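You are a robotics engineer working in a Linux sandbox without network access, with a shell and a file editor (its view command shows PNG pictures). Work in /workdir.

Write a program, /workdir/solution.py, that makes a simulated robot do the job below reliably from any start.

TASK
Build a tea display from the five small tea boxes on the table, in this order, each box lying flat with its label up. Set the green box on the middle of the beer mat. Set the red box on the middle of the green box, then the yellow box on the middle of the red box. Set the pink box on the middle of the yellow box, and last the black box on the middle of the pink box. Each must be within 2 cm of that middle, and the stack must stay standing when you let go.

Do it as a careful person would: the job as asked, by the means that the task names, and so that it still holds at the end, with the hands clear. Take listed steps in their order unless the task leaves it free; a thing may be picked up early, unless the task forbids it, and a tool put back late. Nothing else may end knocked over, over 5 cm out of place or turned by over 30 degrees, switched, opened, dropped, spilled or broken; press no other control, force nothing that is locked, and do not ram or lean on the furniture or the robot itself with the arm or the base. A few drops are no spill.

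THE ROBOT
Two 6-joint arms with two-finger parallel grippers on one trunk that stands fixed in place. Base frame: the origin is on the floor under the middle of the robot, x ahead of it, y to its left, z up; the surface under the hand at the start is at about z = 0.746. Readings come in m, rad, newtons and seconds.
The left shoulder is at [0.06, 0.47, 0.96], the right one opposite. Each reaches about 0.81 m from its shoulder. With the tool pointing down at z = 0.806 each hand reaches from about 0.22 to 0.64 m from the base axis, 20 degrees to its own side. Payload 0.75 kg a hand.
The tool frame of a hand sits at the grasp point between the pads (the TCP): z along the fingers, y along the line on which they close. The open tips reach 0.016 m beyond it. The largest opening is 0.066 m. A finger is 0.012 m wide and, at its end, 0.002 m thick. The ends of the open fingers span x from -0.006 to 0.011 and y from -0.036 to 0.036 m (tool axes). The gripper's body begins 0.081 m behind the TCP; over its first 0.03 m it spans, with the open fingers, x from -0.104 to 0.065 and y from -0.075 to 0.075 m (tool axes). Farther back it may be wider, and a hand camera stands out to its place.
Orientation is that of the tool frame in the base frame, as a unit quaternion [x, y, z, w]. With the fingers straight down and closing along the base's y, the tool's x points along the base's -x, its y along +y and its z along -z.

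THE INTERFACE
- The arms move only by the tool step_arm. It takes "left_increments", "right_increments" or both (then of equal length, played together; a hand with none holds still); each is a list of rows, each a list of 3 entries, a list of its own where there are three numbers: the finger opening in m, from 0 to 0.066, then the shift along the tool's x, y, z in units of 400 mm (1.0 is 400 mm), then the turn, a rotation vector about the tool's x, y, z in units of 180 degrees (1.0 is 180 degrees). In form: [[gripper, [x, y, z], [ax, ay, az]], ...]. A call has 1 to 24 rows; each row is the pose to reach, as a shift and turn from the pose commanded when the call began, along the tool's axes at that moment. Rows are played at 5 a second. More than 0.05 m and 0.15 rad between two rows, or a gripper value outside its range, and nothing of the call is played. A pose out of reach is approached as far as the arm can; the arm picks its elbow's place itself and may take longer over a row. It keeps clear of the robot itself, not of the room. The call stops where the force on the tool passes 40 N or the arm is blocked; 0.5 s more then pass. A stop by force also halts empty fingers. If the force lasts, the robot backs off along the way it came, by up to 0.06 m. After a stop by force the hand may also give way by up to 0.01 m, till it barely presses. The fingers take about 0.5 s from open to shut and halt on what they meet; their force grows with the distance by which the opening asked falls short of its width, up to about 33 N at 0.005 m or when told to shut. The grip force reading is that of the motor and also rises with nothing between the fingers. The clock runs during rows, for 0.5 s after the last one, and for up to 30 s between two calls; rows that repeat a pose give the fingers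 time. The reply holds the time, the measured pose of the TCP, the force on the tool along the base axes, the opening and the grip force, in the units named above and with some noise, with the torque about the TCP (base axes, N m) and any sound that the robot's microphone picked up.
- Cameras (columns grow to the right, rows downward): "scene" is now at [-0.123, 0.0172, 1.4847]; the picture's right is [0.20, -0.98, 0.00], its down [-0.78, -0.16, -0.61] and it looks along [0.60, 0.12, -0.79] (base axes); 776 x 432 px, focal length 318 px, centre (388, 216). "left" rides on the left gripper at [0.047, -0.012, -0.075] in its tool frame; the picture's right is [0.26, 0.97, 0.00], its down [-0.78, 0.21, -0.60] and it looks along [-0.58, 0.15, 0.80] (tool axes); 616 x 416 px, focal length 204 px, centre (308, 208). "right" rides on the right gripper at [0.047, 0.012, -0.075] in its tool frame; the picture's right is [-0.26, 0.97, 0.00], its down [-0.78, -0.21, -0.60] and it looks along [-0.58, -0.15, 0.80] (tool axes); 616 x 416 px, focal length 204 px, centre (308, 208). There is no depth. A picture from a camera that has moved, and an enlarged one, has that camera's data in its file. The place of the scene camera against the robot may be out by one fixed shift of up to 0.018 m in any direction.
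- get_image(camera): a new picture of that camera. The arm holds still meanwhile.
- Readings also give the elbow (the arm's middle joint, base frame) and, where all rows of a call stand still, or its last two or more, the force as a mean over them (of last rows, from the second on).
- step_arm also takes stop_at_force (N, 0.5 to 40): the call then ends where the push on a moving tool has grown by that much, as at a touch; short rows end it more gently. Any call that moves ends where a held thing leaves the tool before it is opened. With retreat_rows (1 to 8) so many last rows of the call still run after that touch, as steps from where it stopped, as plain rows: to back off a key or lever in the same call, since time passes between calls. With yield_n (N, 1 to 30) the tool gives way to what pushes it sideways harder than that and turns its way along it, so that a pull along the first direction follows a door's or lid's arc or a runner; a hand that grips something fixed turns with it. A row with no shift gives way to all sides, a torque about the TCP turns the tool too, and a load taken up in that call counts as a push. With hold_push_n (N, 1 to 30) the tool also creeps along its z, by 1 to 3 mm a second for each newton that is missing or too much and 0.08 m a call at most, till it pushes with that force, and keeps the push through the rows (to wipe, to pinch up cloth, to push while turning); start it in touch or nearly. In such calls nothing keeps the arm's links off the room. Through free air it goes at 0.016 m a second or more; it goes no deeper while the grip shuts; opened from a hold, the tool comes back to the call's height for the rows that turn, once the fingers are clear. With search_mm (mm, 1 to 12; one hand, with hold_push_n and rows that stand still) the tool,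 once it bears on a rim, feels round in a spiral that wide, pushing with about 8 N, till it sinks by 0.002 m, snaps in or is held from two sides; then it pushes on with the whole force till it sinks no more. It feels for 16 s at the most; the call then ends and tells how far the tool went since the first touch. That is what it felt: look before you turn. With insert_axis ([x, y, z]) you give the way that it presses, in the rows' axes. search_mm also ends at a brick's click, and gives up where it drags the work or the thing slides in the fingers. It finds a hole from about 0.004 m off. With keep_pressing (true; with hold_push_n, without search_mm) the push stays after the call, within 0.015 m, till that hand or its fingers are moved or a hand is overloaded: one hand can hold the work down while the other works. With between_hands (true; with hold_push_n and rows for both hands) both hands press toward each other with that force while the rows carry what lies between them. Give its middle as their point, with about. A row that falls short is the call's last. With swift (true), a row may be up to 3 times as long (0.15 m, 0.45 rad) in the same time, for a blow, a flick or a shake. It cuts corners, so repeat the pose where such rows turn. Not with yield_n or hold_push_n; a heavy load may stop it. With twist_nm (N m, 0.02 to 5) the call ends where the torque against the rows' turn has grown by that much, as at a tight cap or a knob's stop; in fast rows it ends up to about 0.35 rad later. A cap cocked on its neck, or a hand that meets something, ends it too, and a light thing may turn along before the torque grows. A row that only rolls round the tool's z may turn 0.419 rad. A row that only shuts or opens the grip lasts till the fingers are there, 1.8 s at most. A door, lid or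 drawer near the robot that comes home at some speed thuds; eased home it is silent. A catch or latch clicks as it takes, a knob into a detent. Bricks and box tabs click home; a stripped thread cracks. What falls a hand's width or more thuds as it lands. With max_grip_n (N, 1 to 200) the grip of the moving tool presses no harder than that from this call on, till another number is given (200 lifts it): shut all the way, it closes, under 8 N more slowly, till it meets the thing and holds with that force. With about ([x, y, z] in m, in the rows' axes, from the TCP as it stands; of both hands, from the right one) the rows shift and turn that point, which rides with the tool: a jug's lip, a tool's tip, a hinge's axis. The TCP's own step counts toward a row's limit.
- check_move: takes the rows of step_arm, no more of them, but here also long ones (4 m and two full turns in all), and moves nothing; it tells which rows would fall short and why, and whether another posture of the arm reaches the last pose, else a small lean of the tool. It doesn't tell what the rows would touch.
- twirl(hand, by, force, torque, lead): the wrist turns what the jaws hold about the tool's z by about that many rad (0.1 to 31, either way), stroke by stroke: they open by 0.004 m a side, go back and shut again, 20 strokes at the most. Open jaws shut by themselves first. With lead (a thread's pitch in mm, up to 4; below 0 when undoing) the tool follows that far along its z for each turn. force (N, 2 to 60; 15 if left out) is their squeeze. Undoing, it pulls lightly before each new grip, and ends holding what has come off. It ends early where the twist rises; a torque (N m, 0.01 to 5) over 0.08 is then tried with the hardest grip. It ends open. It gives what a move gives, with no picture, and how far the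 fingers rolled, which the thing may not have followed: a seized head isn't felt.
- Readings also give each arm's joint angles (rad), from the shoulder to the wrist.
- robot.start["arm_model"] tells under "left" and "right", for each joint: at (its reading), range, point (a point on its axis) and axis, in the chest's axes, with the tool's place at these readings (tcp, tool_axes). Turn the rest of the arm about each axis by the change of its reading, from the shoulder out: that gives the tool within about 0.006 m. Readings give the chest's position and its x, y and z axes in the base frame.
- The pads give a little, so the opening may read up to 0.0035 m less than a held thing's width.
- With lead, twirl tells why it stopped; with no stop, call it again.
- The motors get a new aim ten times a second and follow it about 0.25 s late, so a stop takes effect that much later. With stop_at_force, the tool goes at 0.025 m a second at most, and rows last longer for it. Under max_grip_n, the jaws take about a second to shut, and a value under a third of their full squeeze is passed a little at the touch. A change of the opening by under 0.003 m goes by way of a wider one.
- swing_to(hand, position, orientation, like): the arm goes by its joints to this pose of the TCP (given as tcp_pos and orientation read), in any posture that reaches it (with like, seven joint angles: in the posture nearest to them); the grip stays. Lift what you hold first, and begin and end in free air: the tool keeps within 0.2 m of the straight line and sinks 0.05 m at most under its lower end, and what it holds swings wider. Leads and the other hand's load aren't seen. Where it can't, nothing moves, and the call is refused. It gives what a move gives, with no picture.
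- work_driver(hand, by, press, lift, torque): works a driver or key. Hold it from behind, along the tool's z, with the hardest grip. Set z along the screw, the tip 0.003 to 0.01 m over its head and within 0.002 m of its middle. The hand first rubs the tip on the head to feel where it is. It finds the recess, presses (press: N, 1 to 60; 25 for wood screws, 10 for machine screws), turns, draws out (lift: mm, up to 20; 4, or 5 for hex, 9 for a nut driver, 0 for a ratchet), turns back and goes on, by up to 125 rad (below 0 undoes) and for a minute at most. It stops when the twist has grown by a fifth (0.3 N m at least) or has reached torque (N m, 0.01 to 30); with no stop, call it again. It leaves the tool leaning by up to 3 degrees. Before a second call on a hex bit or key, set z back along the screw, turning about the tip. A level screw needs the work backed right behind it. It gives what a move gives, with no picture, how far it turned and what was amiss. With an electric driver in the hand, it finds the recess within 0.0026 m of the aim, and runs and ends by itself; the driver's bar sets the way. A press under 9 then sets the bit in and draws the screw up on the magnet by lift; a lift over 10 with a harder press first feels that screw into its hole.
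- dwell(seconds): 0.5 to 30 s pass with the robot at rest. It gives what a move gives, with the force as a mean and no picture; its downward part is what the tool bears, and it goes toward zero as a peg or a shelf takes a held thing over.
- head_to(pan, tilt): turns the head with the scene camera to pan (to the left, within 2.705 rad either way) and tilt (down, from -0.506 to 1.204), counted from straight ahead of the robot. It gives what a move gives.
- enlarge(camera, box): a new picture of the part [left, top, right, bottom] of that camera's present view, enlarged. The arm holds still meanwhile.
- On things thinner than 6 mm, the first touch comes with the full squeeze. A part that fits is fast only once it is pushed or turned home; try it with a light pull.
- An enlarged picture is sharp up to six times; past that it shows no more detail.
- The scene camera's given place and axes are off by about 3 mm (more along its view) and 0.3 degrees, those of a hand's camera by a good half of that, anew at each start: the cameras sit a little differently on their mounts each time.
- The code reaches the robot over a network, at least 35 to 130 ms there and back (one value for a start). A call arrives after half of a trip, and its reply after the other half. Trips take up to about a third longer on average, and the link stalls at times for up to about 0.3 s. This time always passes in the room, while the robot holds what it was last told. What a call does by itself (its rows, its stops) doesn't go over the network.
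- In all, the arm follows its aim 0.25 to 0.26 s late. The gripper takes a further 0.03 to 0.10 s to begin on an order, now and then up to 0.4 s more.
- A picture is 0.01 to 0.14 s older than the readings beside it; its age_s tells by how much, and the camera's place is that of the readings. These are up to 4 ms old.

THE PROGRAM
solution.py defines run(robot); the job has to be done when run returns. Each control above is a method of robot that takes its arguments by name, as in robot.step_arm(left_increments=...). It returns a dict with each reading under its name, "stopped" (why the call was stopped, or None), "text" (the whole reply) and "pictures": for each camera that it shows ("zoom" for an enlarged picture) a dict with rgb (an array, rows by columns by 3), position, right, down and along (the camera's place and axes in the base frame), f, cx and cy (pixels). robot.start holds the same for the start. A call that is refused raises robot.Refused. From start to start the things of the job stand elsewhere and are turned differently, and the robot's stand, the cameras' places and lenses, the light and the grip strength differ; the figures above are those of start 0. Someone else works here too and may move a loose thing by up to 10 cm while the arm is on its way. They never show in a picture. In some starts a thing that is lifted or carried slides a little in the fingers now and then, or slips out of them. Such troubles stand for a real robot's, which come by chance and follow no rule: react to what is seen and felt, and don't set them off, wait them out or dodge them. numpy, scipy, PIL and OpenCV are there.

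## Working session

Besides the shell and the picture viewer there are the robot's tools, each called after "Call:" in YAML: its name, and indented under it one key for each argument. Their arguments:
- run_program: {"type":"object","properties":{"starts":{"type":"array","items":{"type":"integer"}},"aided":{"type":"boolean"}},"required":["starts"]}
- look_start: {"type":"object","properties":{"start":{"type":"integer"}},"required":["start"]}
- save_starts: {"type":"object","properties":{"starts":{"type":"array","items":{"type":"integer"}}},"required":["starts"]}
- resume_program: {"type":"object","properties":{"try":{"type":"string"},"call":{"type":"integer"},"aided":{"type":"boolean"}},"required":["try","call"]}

Start 0 reads:
time: 0.0
left_tcp_pos: [0.3472, 0.0698, 0.9906]
left_orientation: [0.001, 1.0, 0.006, -0.004]
left_wrist_force: [-1.1, 1.3, 0.6]
left_ft_torque: [0.01, -0.01, -0.02]
left_gripper_width: 0.0661
left_gripper_force: 0.1
left_joint angles: [0.948, 0.499, 0.0, 1.087, 0.0, 1.571, 0.946]
left_elbow: [0.1748, 0.3132, 1.1949]
right_tcp_pos: [0.3465, -0.3081, 0.972]
right_orientation: [-0.001, 1.0, -0.004, -0.003]
right_wrist_force: [1.0, 0.7, 0.0]
right_ft_torque: [0.03, 0.02, 0.01]
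right_gripper_width: 0.066
right_gripper_force: 0.0
right_joint angles: [0.515, -0.049, 0.0, 1.927, -0.002, 1.274, 0.513]
right_elbow: [0.0976, -0.4482, 1.2646]
chest position: [0.0001, -0.0, 0.9598]
chest axes: [[1.0, 0.0, 0.0], [0.0, 1.0, 0.0], [0.0, 0.0, 1.0]]
head pan, tilt: [0.201, 0.915]
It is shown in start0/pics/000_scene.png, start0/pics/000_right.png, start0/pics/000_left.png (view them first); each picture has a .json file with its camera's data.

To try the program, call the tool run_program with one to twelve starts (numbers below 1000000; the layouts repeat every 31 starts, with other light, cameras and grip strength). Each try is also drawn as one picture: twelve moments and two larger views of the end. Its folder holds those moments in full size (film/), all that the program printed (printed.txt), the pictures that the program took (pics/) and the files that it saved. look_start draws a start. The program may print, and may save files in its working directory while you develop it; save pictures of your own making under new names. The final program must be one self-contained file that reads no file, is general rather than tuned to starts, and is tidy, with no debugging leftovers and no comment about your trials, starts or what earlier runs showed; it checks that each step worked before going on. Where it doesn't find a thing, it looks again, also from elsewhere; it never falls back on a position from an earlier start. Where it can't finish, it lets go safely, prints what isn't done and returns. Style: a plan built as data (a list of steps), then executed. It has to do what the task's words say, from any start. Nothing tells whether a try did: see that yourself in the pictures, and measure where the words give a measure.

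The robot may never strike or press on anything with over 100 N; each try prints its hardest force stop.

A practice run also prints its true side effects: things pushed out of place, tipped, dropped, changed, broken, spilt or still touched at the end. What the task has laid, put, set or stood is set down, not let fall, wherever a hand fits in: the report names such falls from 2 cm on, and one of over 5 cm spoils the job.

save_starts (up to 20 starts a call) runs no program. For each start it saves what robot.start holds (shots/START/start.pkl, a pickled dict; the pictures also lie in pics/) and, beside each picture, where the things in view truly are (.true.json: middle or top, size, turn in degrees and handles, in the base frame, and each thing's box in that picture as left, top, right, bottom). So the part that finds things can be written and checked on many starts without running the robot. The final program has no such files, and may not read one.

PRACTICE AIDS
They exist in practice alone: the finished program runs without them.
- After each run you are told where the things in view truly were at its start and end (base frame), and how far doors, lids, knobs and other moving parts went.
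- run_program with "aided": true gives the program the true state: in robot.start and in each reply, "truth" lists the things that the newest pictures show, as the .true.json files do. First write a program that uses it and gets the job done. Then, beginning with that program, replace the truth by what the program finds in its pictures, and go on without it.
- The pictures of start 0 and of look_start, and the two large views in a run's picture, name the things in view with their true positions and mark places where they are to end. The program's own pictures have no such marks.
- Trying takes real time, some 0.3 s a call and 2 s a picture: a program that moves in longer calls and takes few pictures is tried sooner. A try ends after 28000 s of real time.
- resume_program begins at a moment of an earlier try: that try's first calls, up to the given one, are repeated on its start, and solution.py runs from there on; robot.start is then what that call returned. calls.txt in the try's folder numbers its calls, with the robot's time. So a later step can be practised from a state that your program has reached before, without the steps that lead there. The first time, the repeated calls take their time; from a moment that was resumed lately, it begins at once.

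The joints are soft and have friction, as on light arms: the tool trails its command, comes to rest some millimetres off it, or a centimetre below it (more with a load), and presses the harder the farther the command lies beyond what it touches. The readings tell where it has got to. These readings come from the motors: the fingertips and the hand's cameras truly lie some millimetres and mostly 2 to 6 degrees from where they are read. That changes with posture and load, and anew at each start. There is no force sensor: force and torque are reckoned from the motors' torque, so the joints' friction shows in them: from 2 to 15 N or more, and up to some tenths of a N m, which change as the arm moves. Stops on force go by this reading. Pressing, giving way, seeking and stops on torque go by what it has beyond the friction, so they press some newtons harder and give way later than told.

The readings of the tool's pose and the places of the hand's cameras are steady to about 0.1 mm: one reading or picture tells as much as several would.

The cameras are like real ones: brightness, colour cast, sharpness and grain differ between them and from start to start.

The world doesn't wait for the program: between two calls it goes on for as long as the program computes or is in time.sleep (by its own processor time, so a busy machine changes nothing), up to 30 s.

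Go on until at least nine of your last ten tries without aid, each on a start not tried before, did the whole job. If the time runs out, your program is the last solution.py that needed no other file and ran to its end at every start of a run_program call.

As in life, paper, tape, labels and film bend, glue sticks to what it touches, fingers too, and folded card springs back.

```bash
cd /workdir; ls -laR . | head -50; cat start0/pics/*.json; nproc; free -g; python3 -c "import numpy, scipy, cv2, PIL; print(numpy.__version__, scipy.__version__, cv2.__version__, PIL.__version__)"; python3 --version
```

```text
.:
total 16
drwxr-xr-x  4 agent agent 4096 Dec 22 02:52 .
drwxr-xr-x 22 root  root  4096 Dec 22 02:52 ..
drwxr-xr-x  2 agent agent 4096 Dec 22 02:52 pics
drwxr-xr-x  3 agent agent 4096 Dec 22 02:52 start0

./pics:
total 8
drwxr-xr-x 2 agent agent 4096 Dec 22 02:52 .
drwxr-xr-x 4 agent agent 4096 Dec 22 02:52 ..

./start0:
total 12
drwxr-xr-x 3 agent agent 4096 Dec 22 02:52 .
drwxr-xr-x 4 agent agent 4096 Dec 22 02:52 ..
drwxr-xr-x 2 agent agent 4096 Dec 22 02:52 pics

./start0/pics:
total 1168
drwxr-xr-x 2 agent agent   4096 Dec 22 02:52 .
drwxr-xr-x 3 agent agent   4096 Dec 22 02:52 ..
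-rw-r--r-- 1 agent agent    197 Jan  1  1970 000_left.json
-rw-r--r-- 1 agent agent 313587 Jan  1  1970 000_left.png
-rw-r--r-- 1 agent agent    199 Jan  1  1970 000_right.json
-rw-r--r-- 1 agent agent 365370 Jan  1  1970 000_right.png
-rw-r--r-- 1 agent agent    193 Jan  1  1970 000_scene.json
-rw-r--r-- 1 agent agent 489981 Jan  1  1970 000_scene.png
{"position": [0.3004, 0.0564, 1.0662], "right": [-0.2543, 0.9671, 0.013], "down": [0.7809, 0.1974, 0.5926], "along": [0.5705, 0.1608, -0.8054], "f": 204.0, "cx": 308.0, "cy": 208.0, "age_s": 0.092}{"position": [0.2994, -0.2945, 1.0477], "right": [0.2541, 0.9671, -0.0088], "down": [0.78, -0.1996, 0.5931], "along": [0.5718, -0.1576, -0.8051], "f": 204.0, "cx": 308.0, "cy": 208.0, "age_s": 0.097}{"position": [-0.123, 0.0172, 1.4847], "right": [0.2, -0.9798, 0.0], "down": [-0.7761, -0.1584, -0.6104], "along": [0.598, 0.122, -0.7921], "f": 317.8, "cx": 388.0, "cy": 216.0, "age_s": 0.106}2
               total        used        free      shared  buff/cache   available
Mem:               3           0           3           0           0           3
Swap:              0           0           0
2.3.5 1.16.1 4.12.0 12.3.0
Python 3.13.15
```

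View /workdir/start0/pics/000_scene.png

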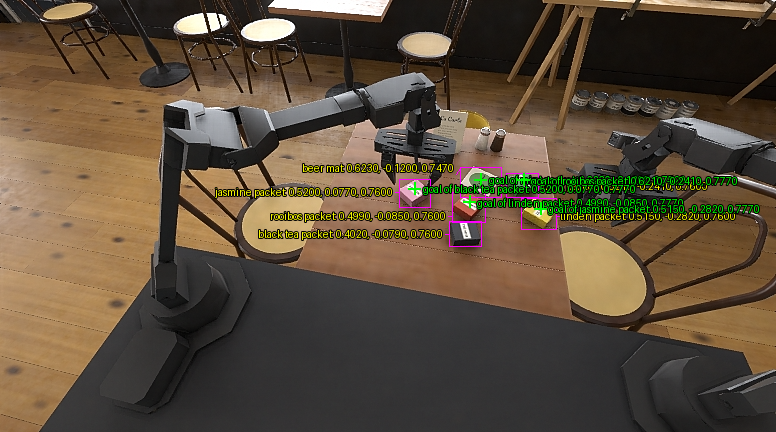

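View /workdir/start0/pics/000_right.png

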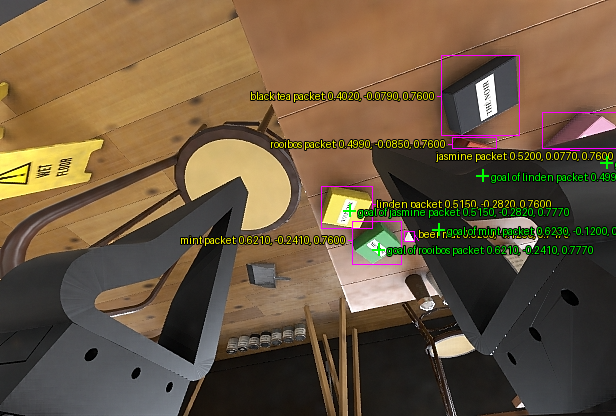

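View /workdir/start0/pics/000_left.png

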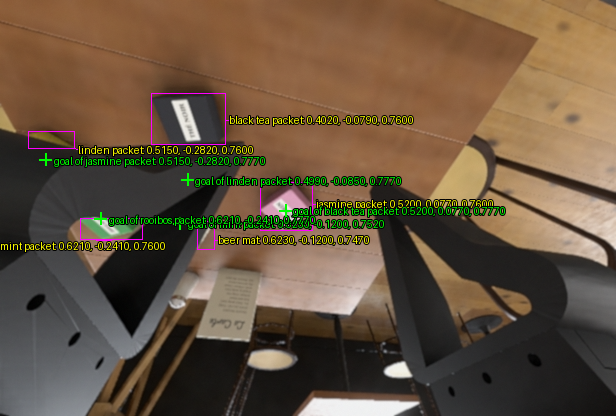

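Call:
save_starts:
  starts: [0,1,2,3,4,5,6,7,8,9,10,11,12,13,14,15,16,17,18,19]

```text
shots/0: start.pkl, pics/000_scene.true.json, pics/000_right.true.json, pics/000_left.true.json
shots/1: start.pkl, pics/000_scene.true.json, pics/000_right.true.json, pics/000_left.true.json
shots/2: start.pkl, pics/000_scene.true.json, pics/000_right.true.json, pics/000_left.true.json
shots/3: start.pkl, pics/000_scene.true.json, pics/000_right.true.json, pics/000_left.true.json
shots/4: start.pkl, pics/000_scene.true.json, pics/000_right.true.json, pics/000_left.true.json
shots/5: start.pkl, pics/000_scene.true.json, pics/000_right.true.json, pics/000_left.true.json
shots/6: start.pkl, pics/000_scene.true.json, pics/000_right.true.json, pics/000_left.true.json
shots/7: start.pkl, pics/000_scene.true.json, pics/000_right.true.json, pics/000_left.true.json
shots/8: start.pkl, pics/000_scene.true.json, pics/000_right.true.json, pics/000_left.true.json
shots/9: start.pkl, pics/000_scene.true.json, pics/000_right.true.json, pics/000_left.true.json
shots/10: start.pkl, pics/000_scene.true.json, pics/000_right.true.json, pics/000_left.true.json
shots/11: start.pkl, pics/000_scene.true.json, pics/000_right.true.json, pics/000_left.true.json
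shots/12: start.pkl, pics/000_scene.true.json, pics/000_right.true.json, pics/000_left.true.json
shots/13: start.pkl, pics/000_scene.true.json, pics/000_right.true.json, pics/000_left.true.json
shots/14: start.pkl, pics/000_scene.true.json, pics/000_right.true.json, pics/000_left.true.json
shots/15: start.pkl, pics/000_scene.true.json, pics/000_right.true.json, pics/000_left.true.json
shots/16: start.pkl, pics/000_scene.true.json, pics/000_right.true.json, pics/000_left.true.json
shots/17: start.pkl, pics/000_scene.true.json, pics/000_right.true.json, pics/000_left.true.json
shots/18: start.pkl, pics/000_scene.true.json, pics/000_right.true.json, pics/000_left.true.json
shots/19: start.pkl, pics/000_scene.true.json, pics/000_right.true.json, pics/000_left.true.json
```

```bash
cd /workdir; ls -R shots/0; cat shots/0/pics/000_scene.true.json; echo; python3 -c "
import pickle, numpy as np
s=pickle.load(open('shots/0/start.pkl','rb'))
for k,v in s.items():
    if k=='pictures':
        for c,p in v.items(): print(c,{a:(b if a!='rgb' else (b.shape,b.dtype)) for a,b in p.items()})
    else: print(k, repr(v))
"
```

```text
shots/0:
pics
start.pkl

shots/0/pics:
000_left.json
000_left.png
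000_left.true.json
000_right.json
000_right.png
000_right.true.json
000_scene.json
000_scene.png
000_scene.true.json
{"time_s": 0.0, "things": [{"name": "mint packet", "centre": [0.621, -0.241, 0.76], "size": [0.06, 0.07, 0.028], "yaw": 29.0, "tilt": 0, "foot_top_z": [0.746, 0.774], "box": [506, 173, 538, 197]}, {"name": "beer mat", "centre": [0.623, -0.12, 0.747], "size": [0.095, 0.095, 0.003], "yaw": -24.0, "tilt": 0, "foot_top_z": [0.746, 0.749], "box": [460, 167, 501, 197]}, {"name": "rooibos packet", "centre": [0.499, -0.085, 0.76], "size": [0.06, 0.07, 0.028], "yaw": -122.0, "tilt": 0, "foot_top_z": [0.746, 0.774], "box": [452, 192, 485, 222]}, {"name": "linden packet", "centre": [0.515, -0.282, 0.76], "size": [0.06, 0.07, 0.028], "yaw": -31.0, "tilt": 0, "foot_top_z": [0.746, 0.774], "box": [521, 198, 556, 229]}, {"name": "jasmine packet", "centre": [0.52, 0.077, 0.76], "size": [0.06, 0.07, 0.028], "yaw": -130.0, "tilt": 0, "foot_top_z": [0.746, 0.774], "box": [399, 179, 430, 207]}, {"name": "black tea packet", "centre": [0.402, -0.079, 0.76], "size": [0.06, 0.07, 0.028], "yaw": -164.0, "tilt": 0, "foot_top_z": [0.746, 0.774], "box": [449, 221, 481, 246]}]}
stopped None
text 'time: 0.0\nleft_tcp_pos: [0.3472, 0.0698, 0.9906]\nleft_orientation: [0.001, 1.0, 0.006, -0.004]\nleft_wrist_force: [-1.1, 1.3, 0.6]\nleft_ft_torque: [0.01, -0.01, -0.02]\nleft_gripper_width: 0.0661\nleft_gripper_force: 0.1\nleft_joint angles: [0.948, 0.499, 0.0, 1.087, 0.0, 1.571, 0.946]\nleft_elbow: [0.1748, 0.3132, 1.1949]\nright_tcp_pos: [0.3465, -0.3081, 0.972]\nright_orientation: [-0.001, 1.0, -0.004, -0.003]\nright_wrist_force: [1.0, 0.7, 0.0]\nright_ft_torque: [0.03, 0.02, 0.01]\nright_gripper_width: 0.066\nright_gripper_force: 0.0\nright_joint angles: [0.515, -0.049, 0.0, 1.927, -0.002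, 1.274, 0.513]\nright_elbow: [0.0976, -0.4482, 1.2646]\nchest position: [0.0001, -0.0, 0.9598]\nchest axes: [[1.0, 0.0, 0.0], [0.0, 1.0, 0.0], [0.0, 0.0, 1.0]]\nhead pan, tilt: [0.201, 0.915]'
time 0.0
left_tcp_pos [0.3472, 0.0698, 0.9906]
left_orientation [0.001, 1.0, 0.006, -0.004]
left_wrist_force [-1.1, 1.3, 0.6]
left_ft_torque [0.01, -0.01, -0.02]
left_gripper_width 0.0661
left_gripper_force 0.1
left_joint angles [0.948, 0.499, 0.0, 1.087, 0.0, 1.571, 0.946]
left_elbow [0.1748, 0.3132, 1.1949]
right_tcp_pos [0.3465, -0.3081, 0.972]
right_orientation [-0.001, 1.0, -0.004, -0.003]
right_wrist_force [1.0, 0.7, 0.0]
right_ft_torque [0.03, 0.02, 0.01]
right_gripper_width 0.066
right_gripper_force 0.0
right_joint angles [0.515, -0.049, 0.0, 1.927, -0.002, 1.274, 0.513]
right_elbow [0.0976, -0.4482, 1.2646]
chest position [0.0001, -0.0, 0.9598]
chest axes [[1.0, 0.0, 0.0], [0.0, 1.0, 0.0], [0.0, 0.0, 1.0]]
head pan, tilt [0.201, 0.915]
scene {'position': array([-0.123 ,  0.0172,  1.4847]), 'right': array([ 0.2   , -0.9798,  0.    ]), 'down': array([-0.7761, -0.1584, -0.6104]), 'along': array([ 0.598 ,  0.122 , -0.7921]), 'f': 317.8, 'cx': 388.0, 'cy': 216.0, 'age_s': 0.106, 'rgb': ((432, 776, 3), dtype('uint8'))}
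right {'position': array([ 0.2994, -0.2945,  1.0477]), 'right': array([ 0.2541,  0.9671, -0.0088]), 'down': array([ 0.78  , -0.1996,  0.5931]), 'along': array([ 0.5718, -0.1576, -0.8051]), 'f': 204.0, 'cx': 308.0, 'cy': 208.0, 'age_s': 0.097, 'rgb': ((416, 616, 3), dtype('uint8'))}
left {'position': array([0.3004, 0.0564, 1.0662]), 'right': array([-0.2543,  0.9671,  0.013 ]), 'down': array([0.7809, 0.1974, 0.5926]), 'along': array([ 0.5705,  0.1608, -0.8054]), 'f': 204.0, 'cx': 308.0, 'cy': 208.0, 'age_s': 0.092, 'rgb': ((416, 616, 3), dtype('uint8'))}
arm_model {'left': {'at': [0.94824, 0.49882, 0.0, 1.08734, -0.00017, 1.5708, 0.94632], 'range': [[-3.05433, 3.05433], [-1.81514, 1.22173], [0.0, 0.0], [0.03491, 3.10669], [-3.05433, 3.05433], [-1.8326, 2.19911], [-3.05433, 3.05433]], 'point': [[0.06, 0.47, -0.048], [0.06, 0.47, 0.0], [0.06, 0.47, 0.0], [0.1742, 0.3109, 0.2349], [0.2908, 0.1485, 0.2319], [0.3491, 0.0672, 0.2303], [0.3482, 0.0685, 0.1256]], 'axis': [[0.0, 0.0, -1.0], [0.8124, 0.5831, 0.0], [0.0, 0.0, 0.0], [0.8124, 0.5831, 0.0], [-0.583, 0.8123, 0.0154], [0.8124, 0.5831, 0.0002], [0.0088, -0.0126, 0.9999]], 'slides': [False, False, False, False, False, False, False], 'tcp': [0.3474, 0.0697, 0.0306], 'tool_axes': [[-1.0, 0.001, 0.008], [0.0011, 0.9999, 0.0126], [-0.008, 0.0126, -0.9999]]}, 'right': {'at': [0.5154, -0.04887, 0.0, 1.92684, -0.00192, 1.27339, 0.51295], 'range': [[-3.05433, 3.05433], [-1.81514, 1.22173], [0.0, 0.0], [0.03491, 3.10669], [-3.05433, 3.05433], [-1.8326, 2.19911], [-3.05433, 3.05433]], 'point': [[0.06, -0.47, -0.0481], [0.06, -0.47, 0.0], [0.06, -0.47, 0.0], [0.099, -0.4479, 0.3025], [0.2649, -0.3539, 0.2421], [0.3478, -0.3069, 0.2118], [0.347, -0.3076, 0.1071]], 'axis': [[0.0, 0.0, 1.0], [-0.4929, 0.8701, 0.0], [0.0, 0.0, 0.0], [-0.4929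, 0.8701, 0.0], [0.8293, 0.4699, -0.3024], [-0.4934, 0.8698, -0.0018], [-0.0076, -0.0064, -1.0]], 'slides': [False, False, False, False, False, False, False], 'tcp': [0.3464, -0.3082, 0.0121], 'tool_axes': [[-1.0, -0.0022, 0.0068], [-0.0022, 1.0, -0.0063], [-0.0068, -0.0064, -1.0]]}}
```

Call:
save_starts:
  starts: [20,21,22,23,24,25,26,27,28,29,30,31,32,33,34,35,36,37,38,39]

```text
shots/20: start.pkl, pics/000_scene.true.json, pics/000_right.true.json, pics/000_left.true.json
shots/21: start.pkl, pics/000_scene.true.json, pics/000_right.true.json, pics/000_left.true.json
shots/22: start.pkl, pics/000_scene.true.json, pics/000_right.true.json, pics/000_left.true.json
shots/23: start.pkl, pics/000_scene.true.json, pics/000_right.true.json, pics/000_left.true.json
shots/24: start.pkl, pics/000_scene.true.json, pics/000_right.true.json, pics/000_left.true.json
shots/25: start.pkl, pics/000_scene.true.json, pics/000_right.true.json, pics/000_left.true.json
shots/26: start.pkl, pics/000_scene.true.json, pics/000_right.true.json, pics/000_left.true.json
shots/27: start.pkl, pics/000_scene.true.json, pics/000_right.true.json, pics/000_left.true.json
shots/28: start.pkl, pics/000_scene.true.json, pics/000_right.true.json, pics/000_left.true.json
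shots/29: start.pkl, pics/000_scene.true.json, pics/000_right.true.json, pics/000_left.true.json
shots/30: start.pkl, pics/000_scene.true.json, pics/000_right.true.json, pics/000_left.true.json
shots/31: start.pkl, pics/000_scene.true.json, pics/000_right.true.json, pics/000_left.true.json
shots/32: start.pkl, pics/000_scene.true.json, pics/000_right.true.json, pics/000_left.true.json
shots/33: start.pkl, pics/000_scene.true.json, pics/000_right.true.json, pics/000_left.true.json
shots/34: start.pkl, pics/000_scene.true.json, pics/000_right.true.json, pics/000_left.true.json
shots/35: start.pkl, pics/000_scene.true.json, pics/000_right.true.json, pics/000_left.true.json
shots/36: start.pkl, pics/000_scene.true.json, pics/000_right.true.json, pics/000_left.true.json
shots/37: start.pkl, pics/000_scene.true.json, pics/000_right.true.json, pics/000_left.true.json
shots/38: start.pkl, pics/000_scene.true.json, pics/000_right.true.json, pics/000_left.true.json
shots/39: start.pkl, pics/000_scene.true.json, pics/000_right.true.json, pics/000_left.true.json
```

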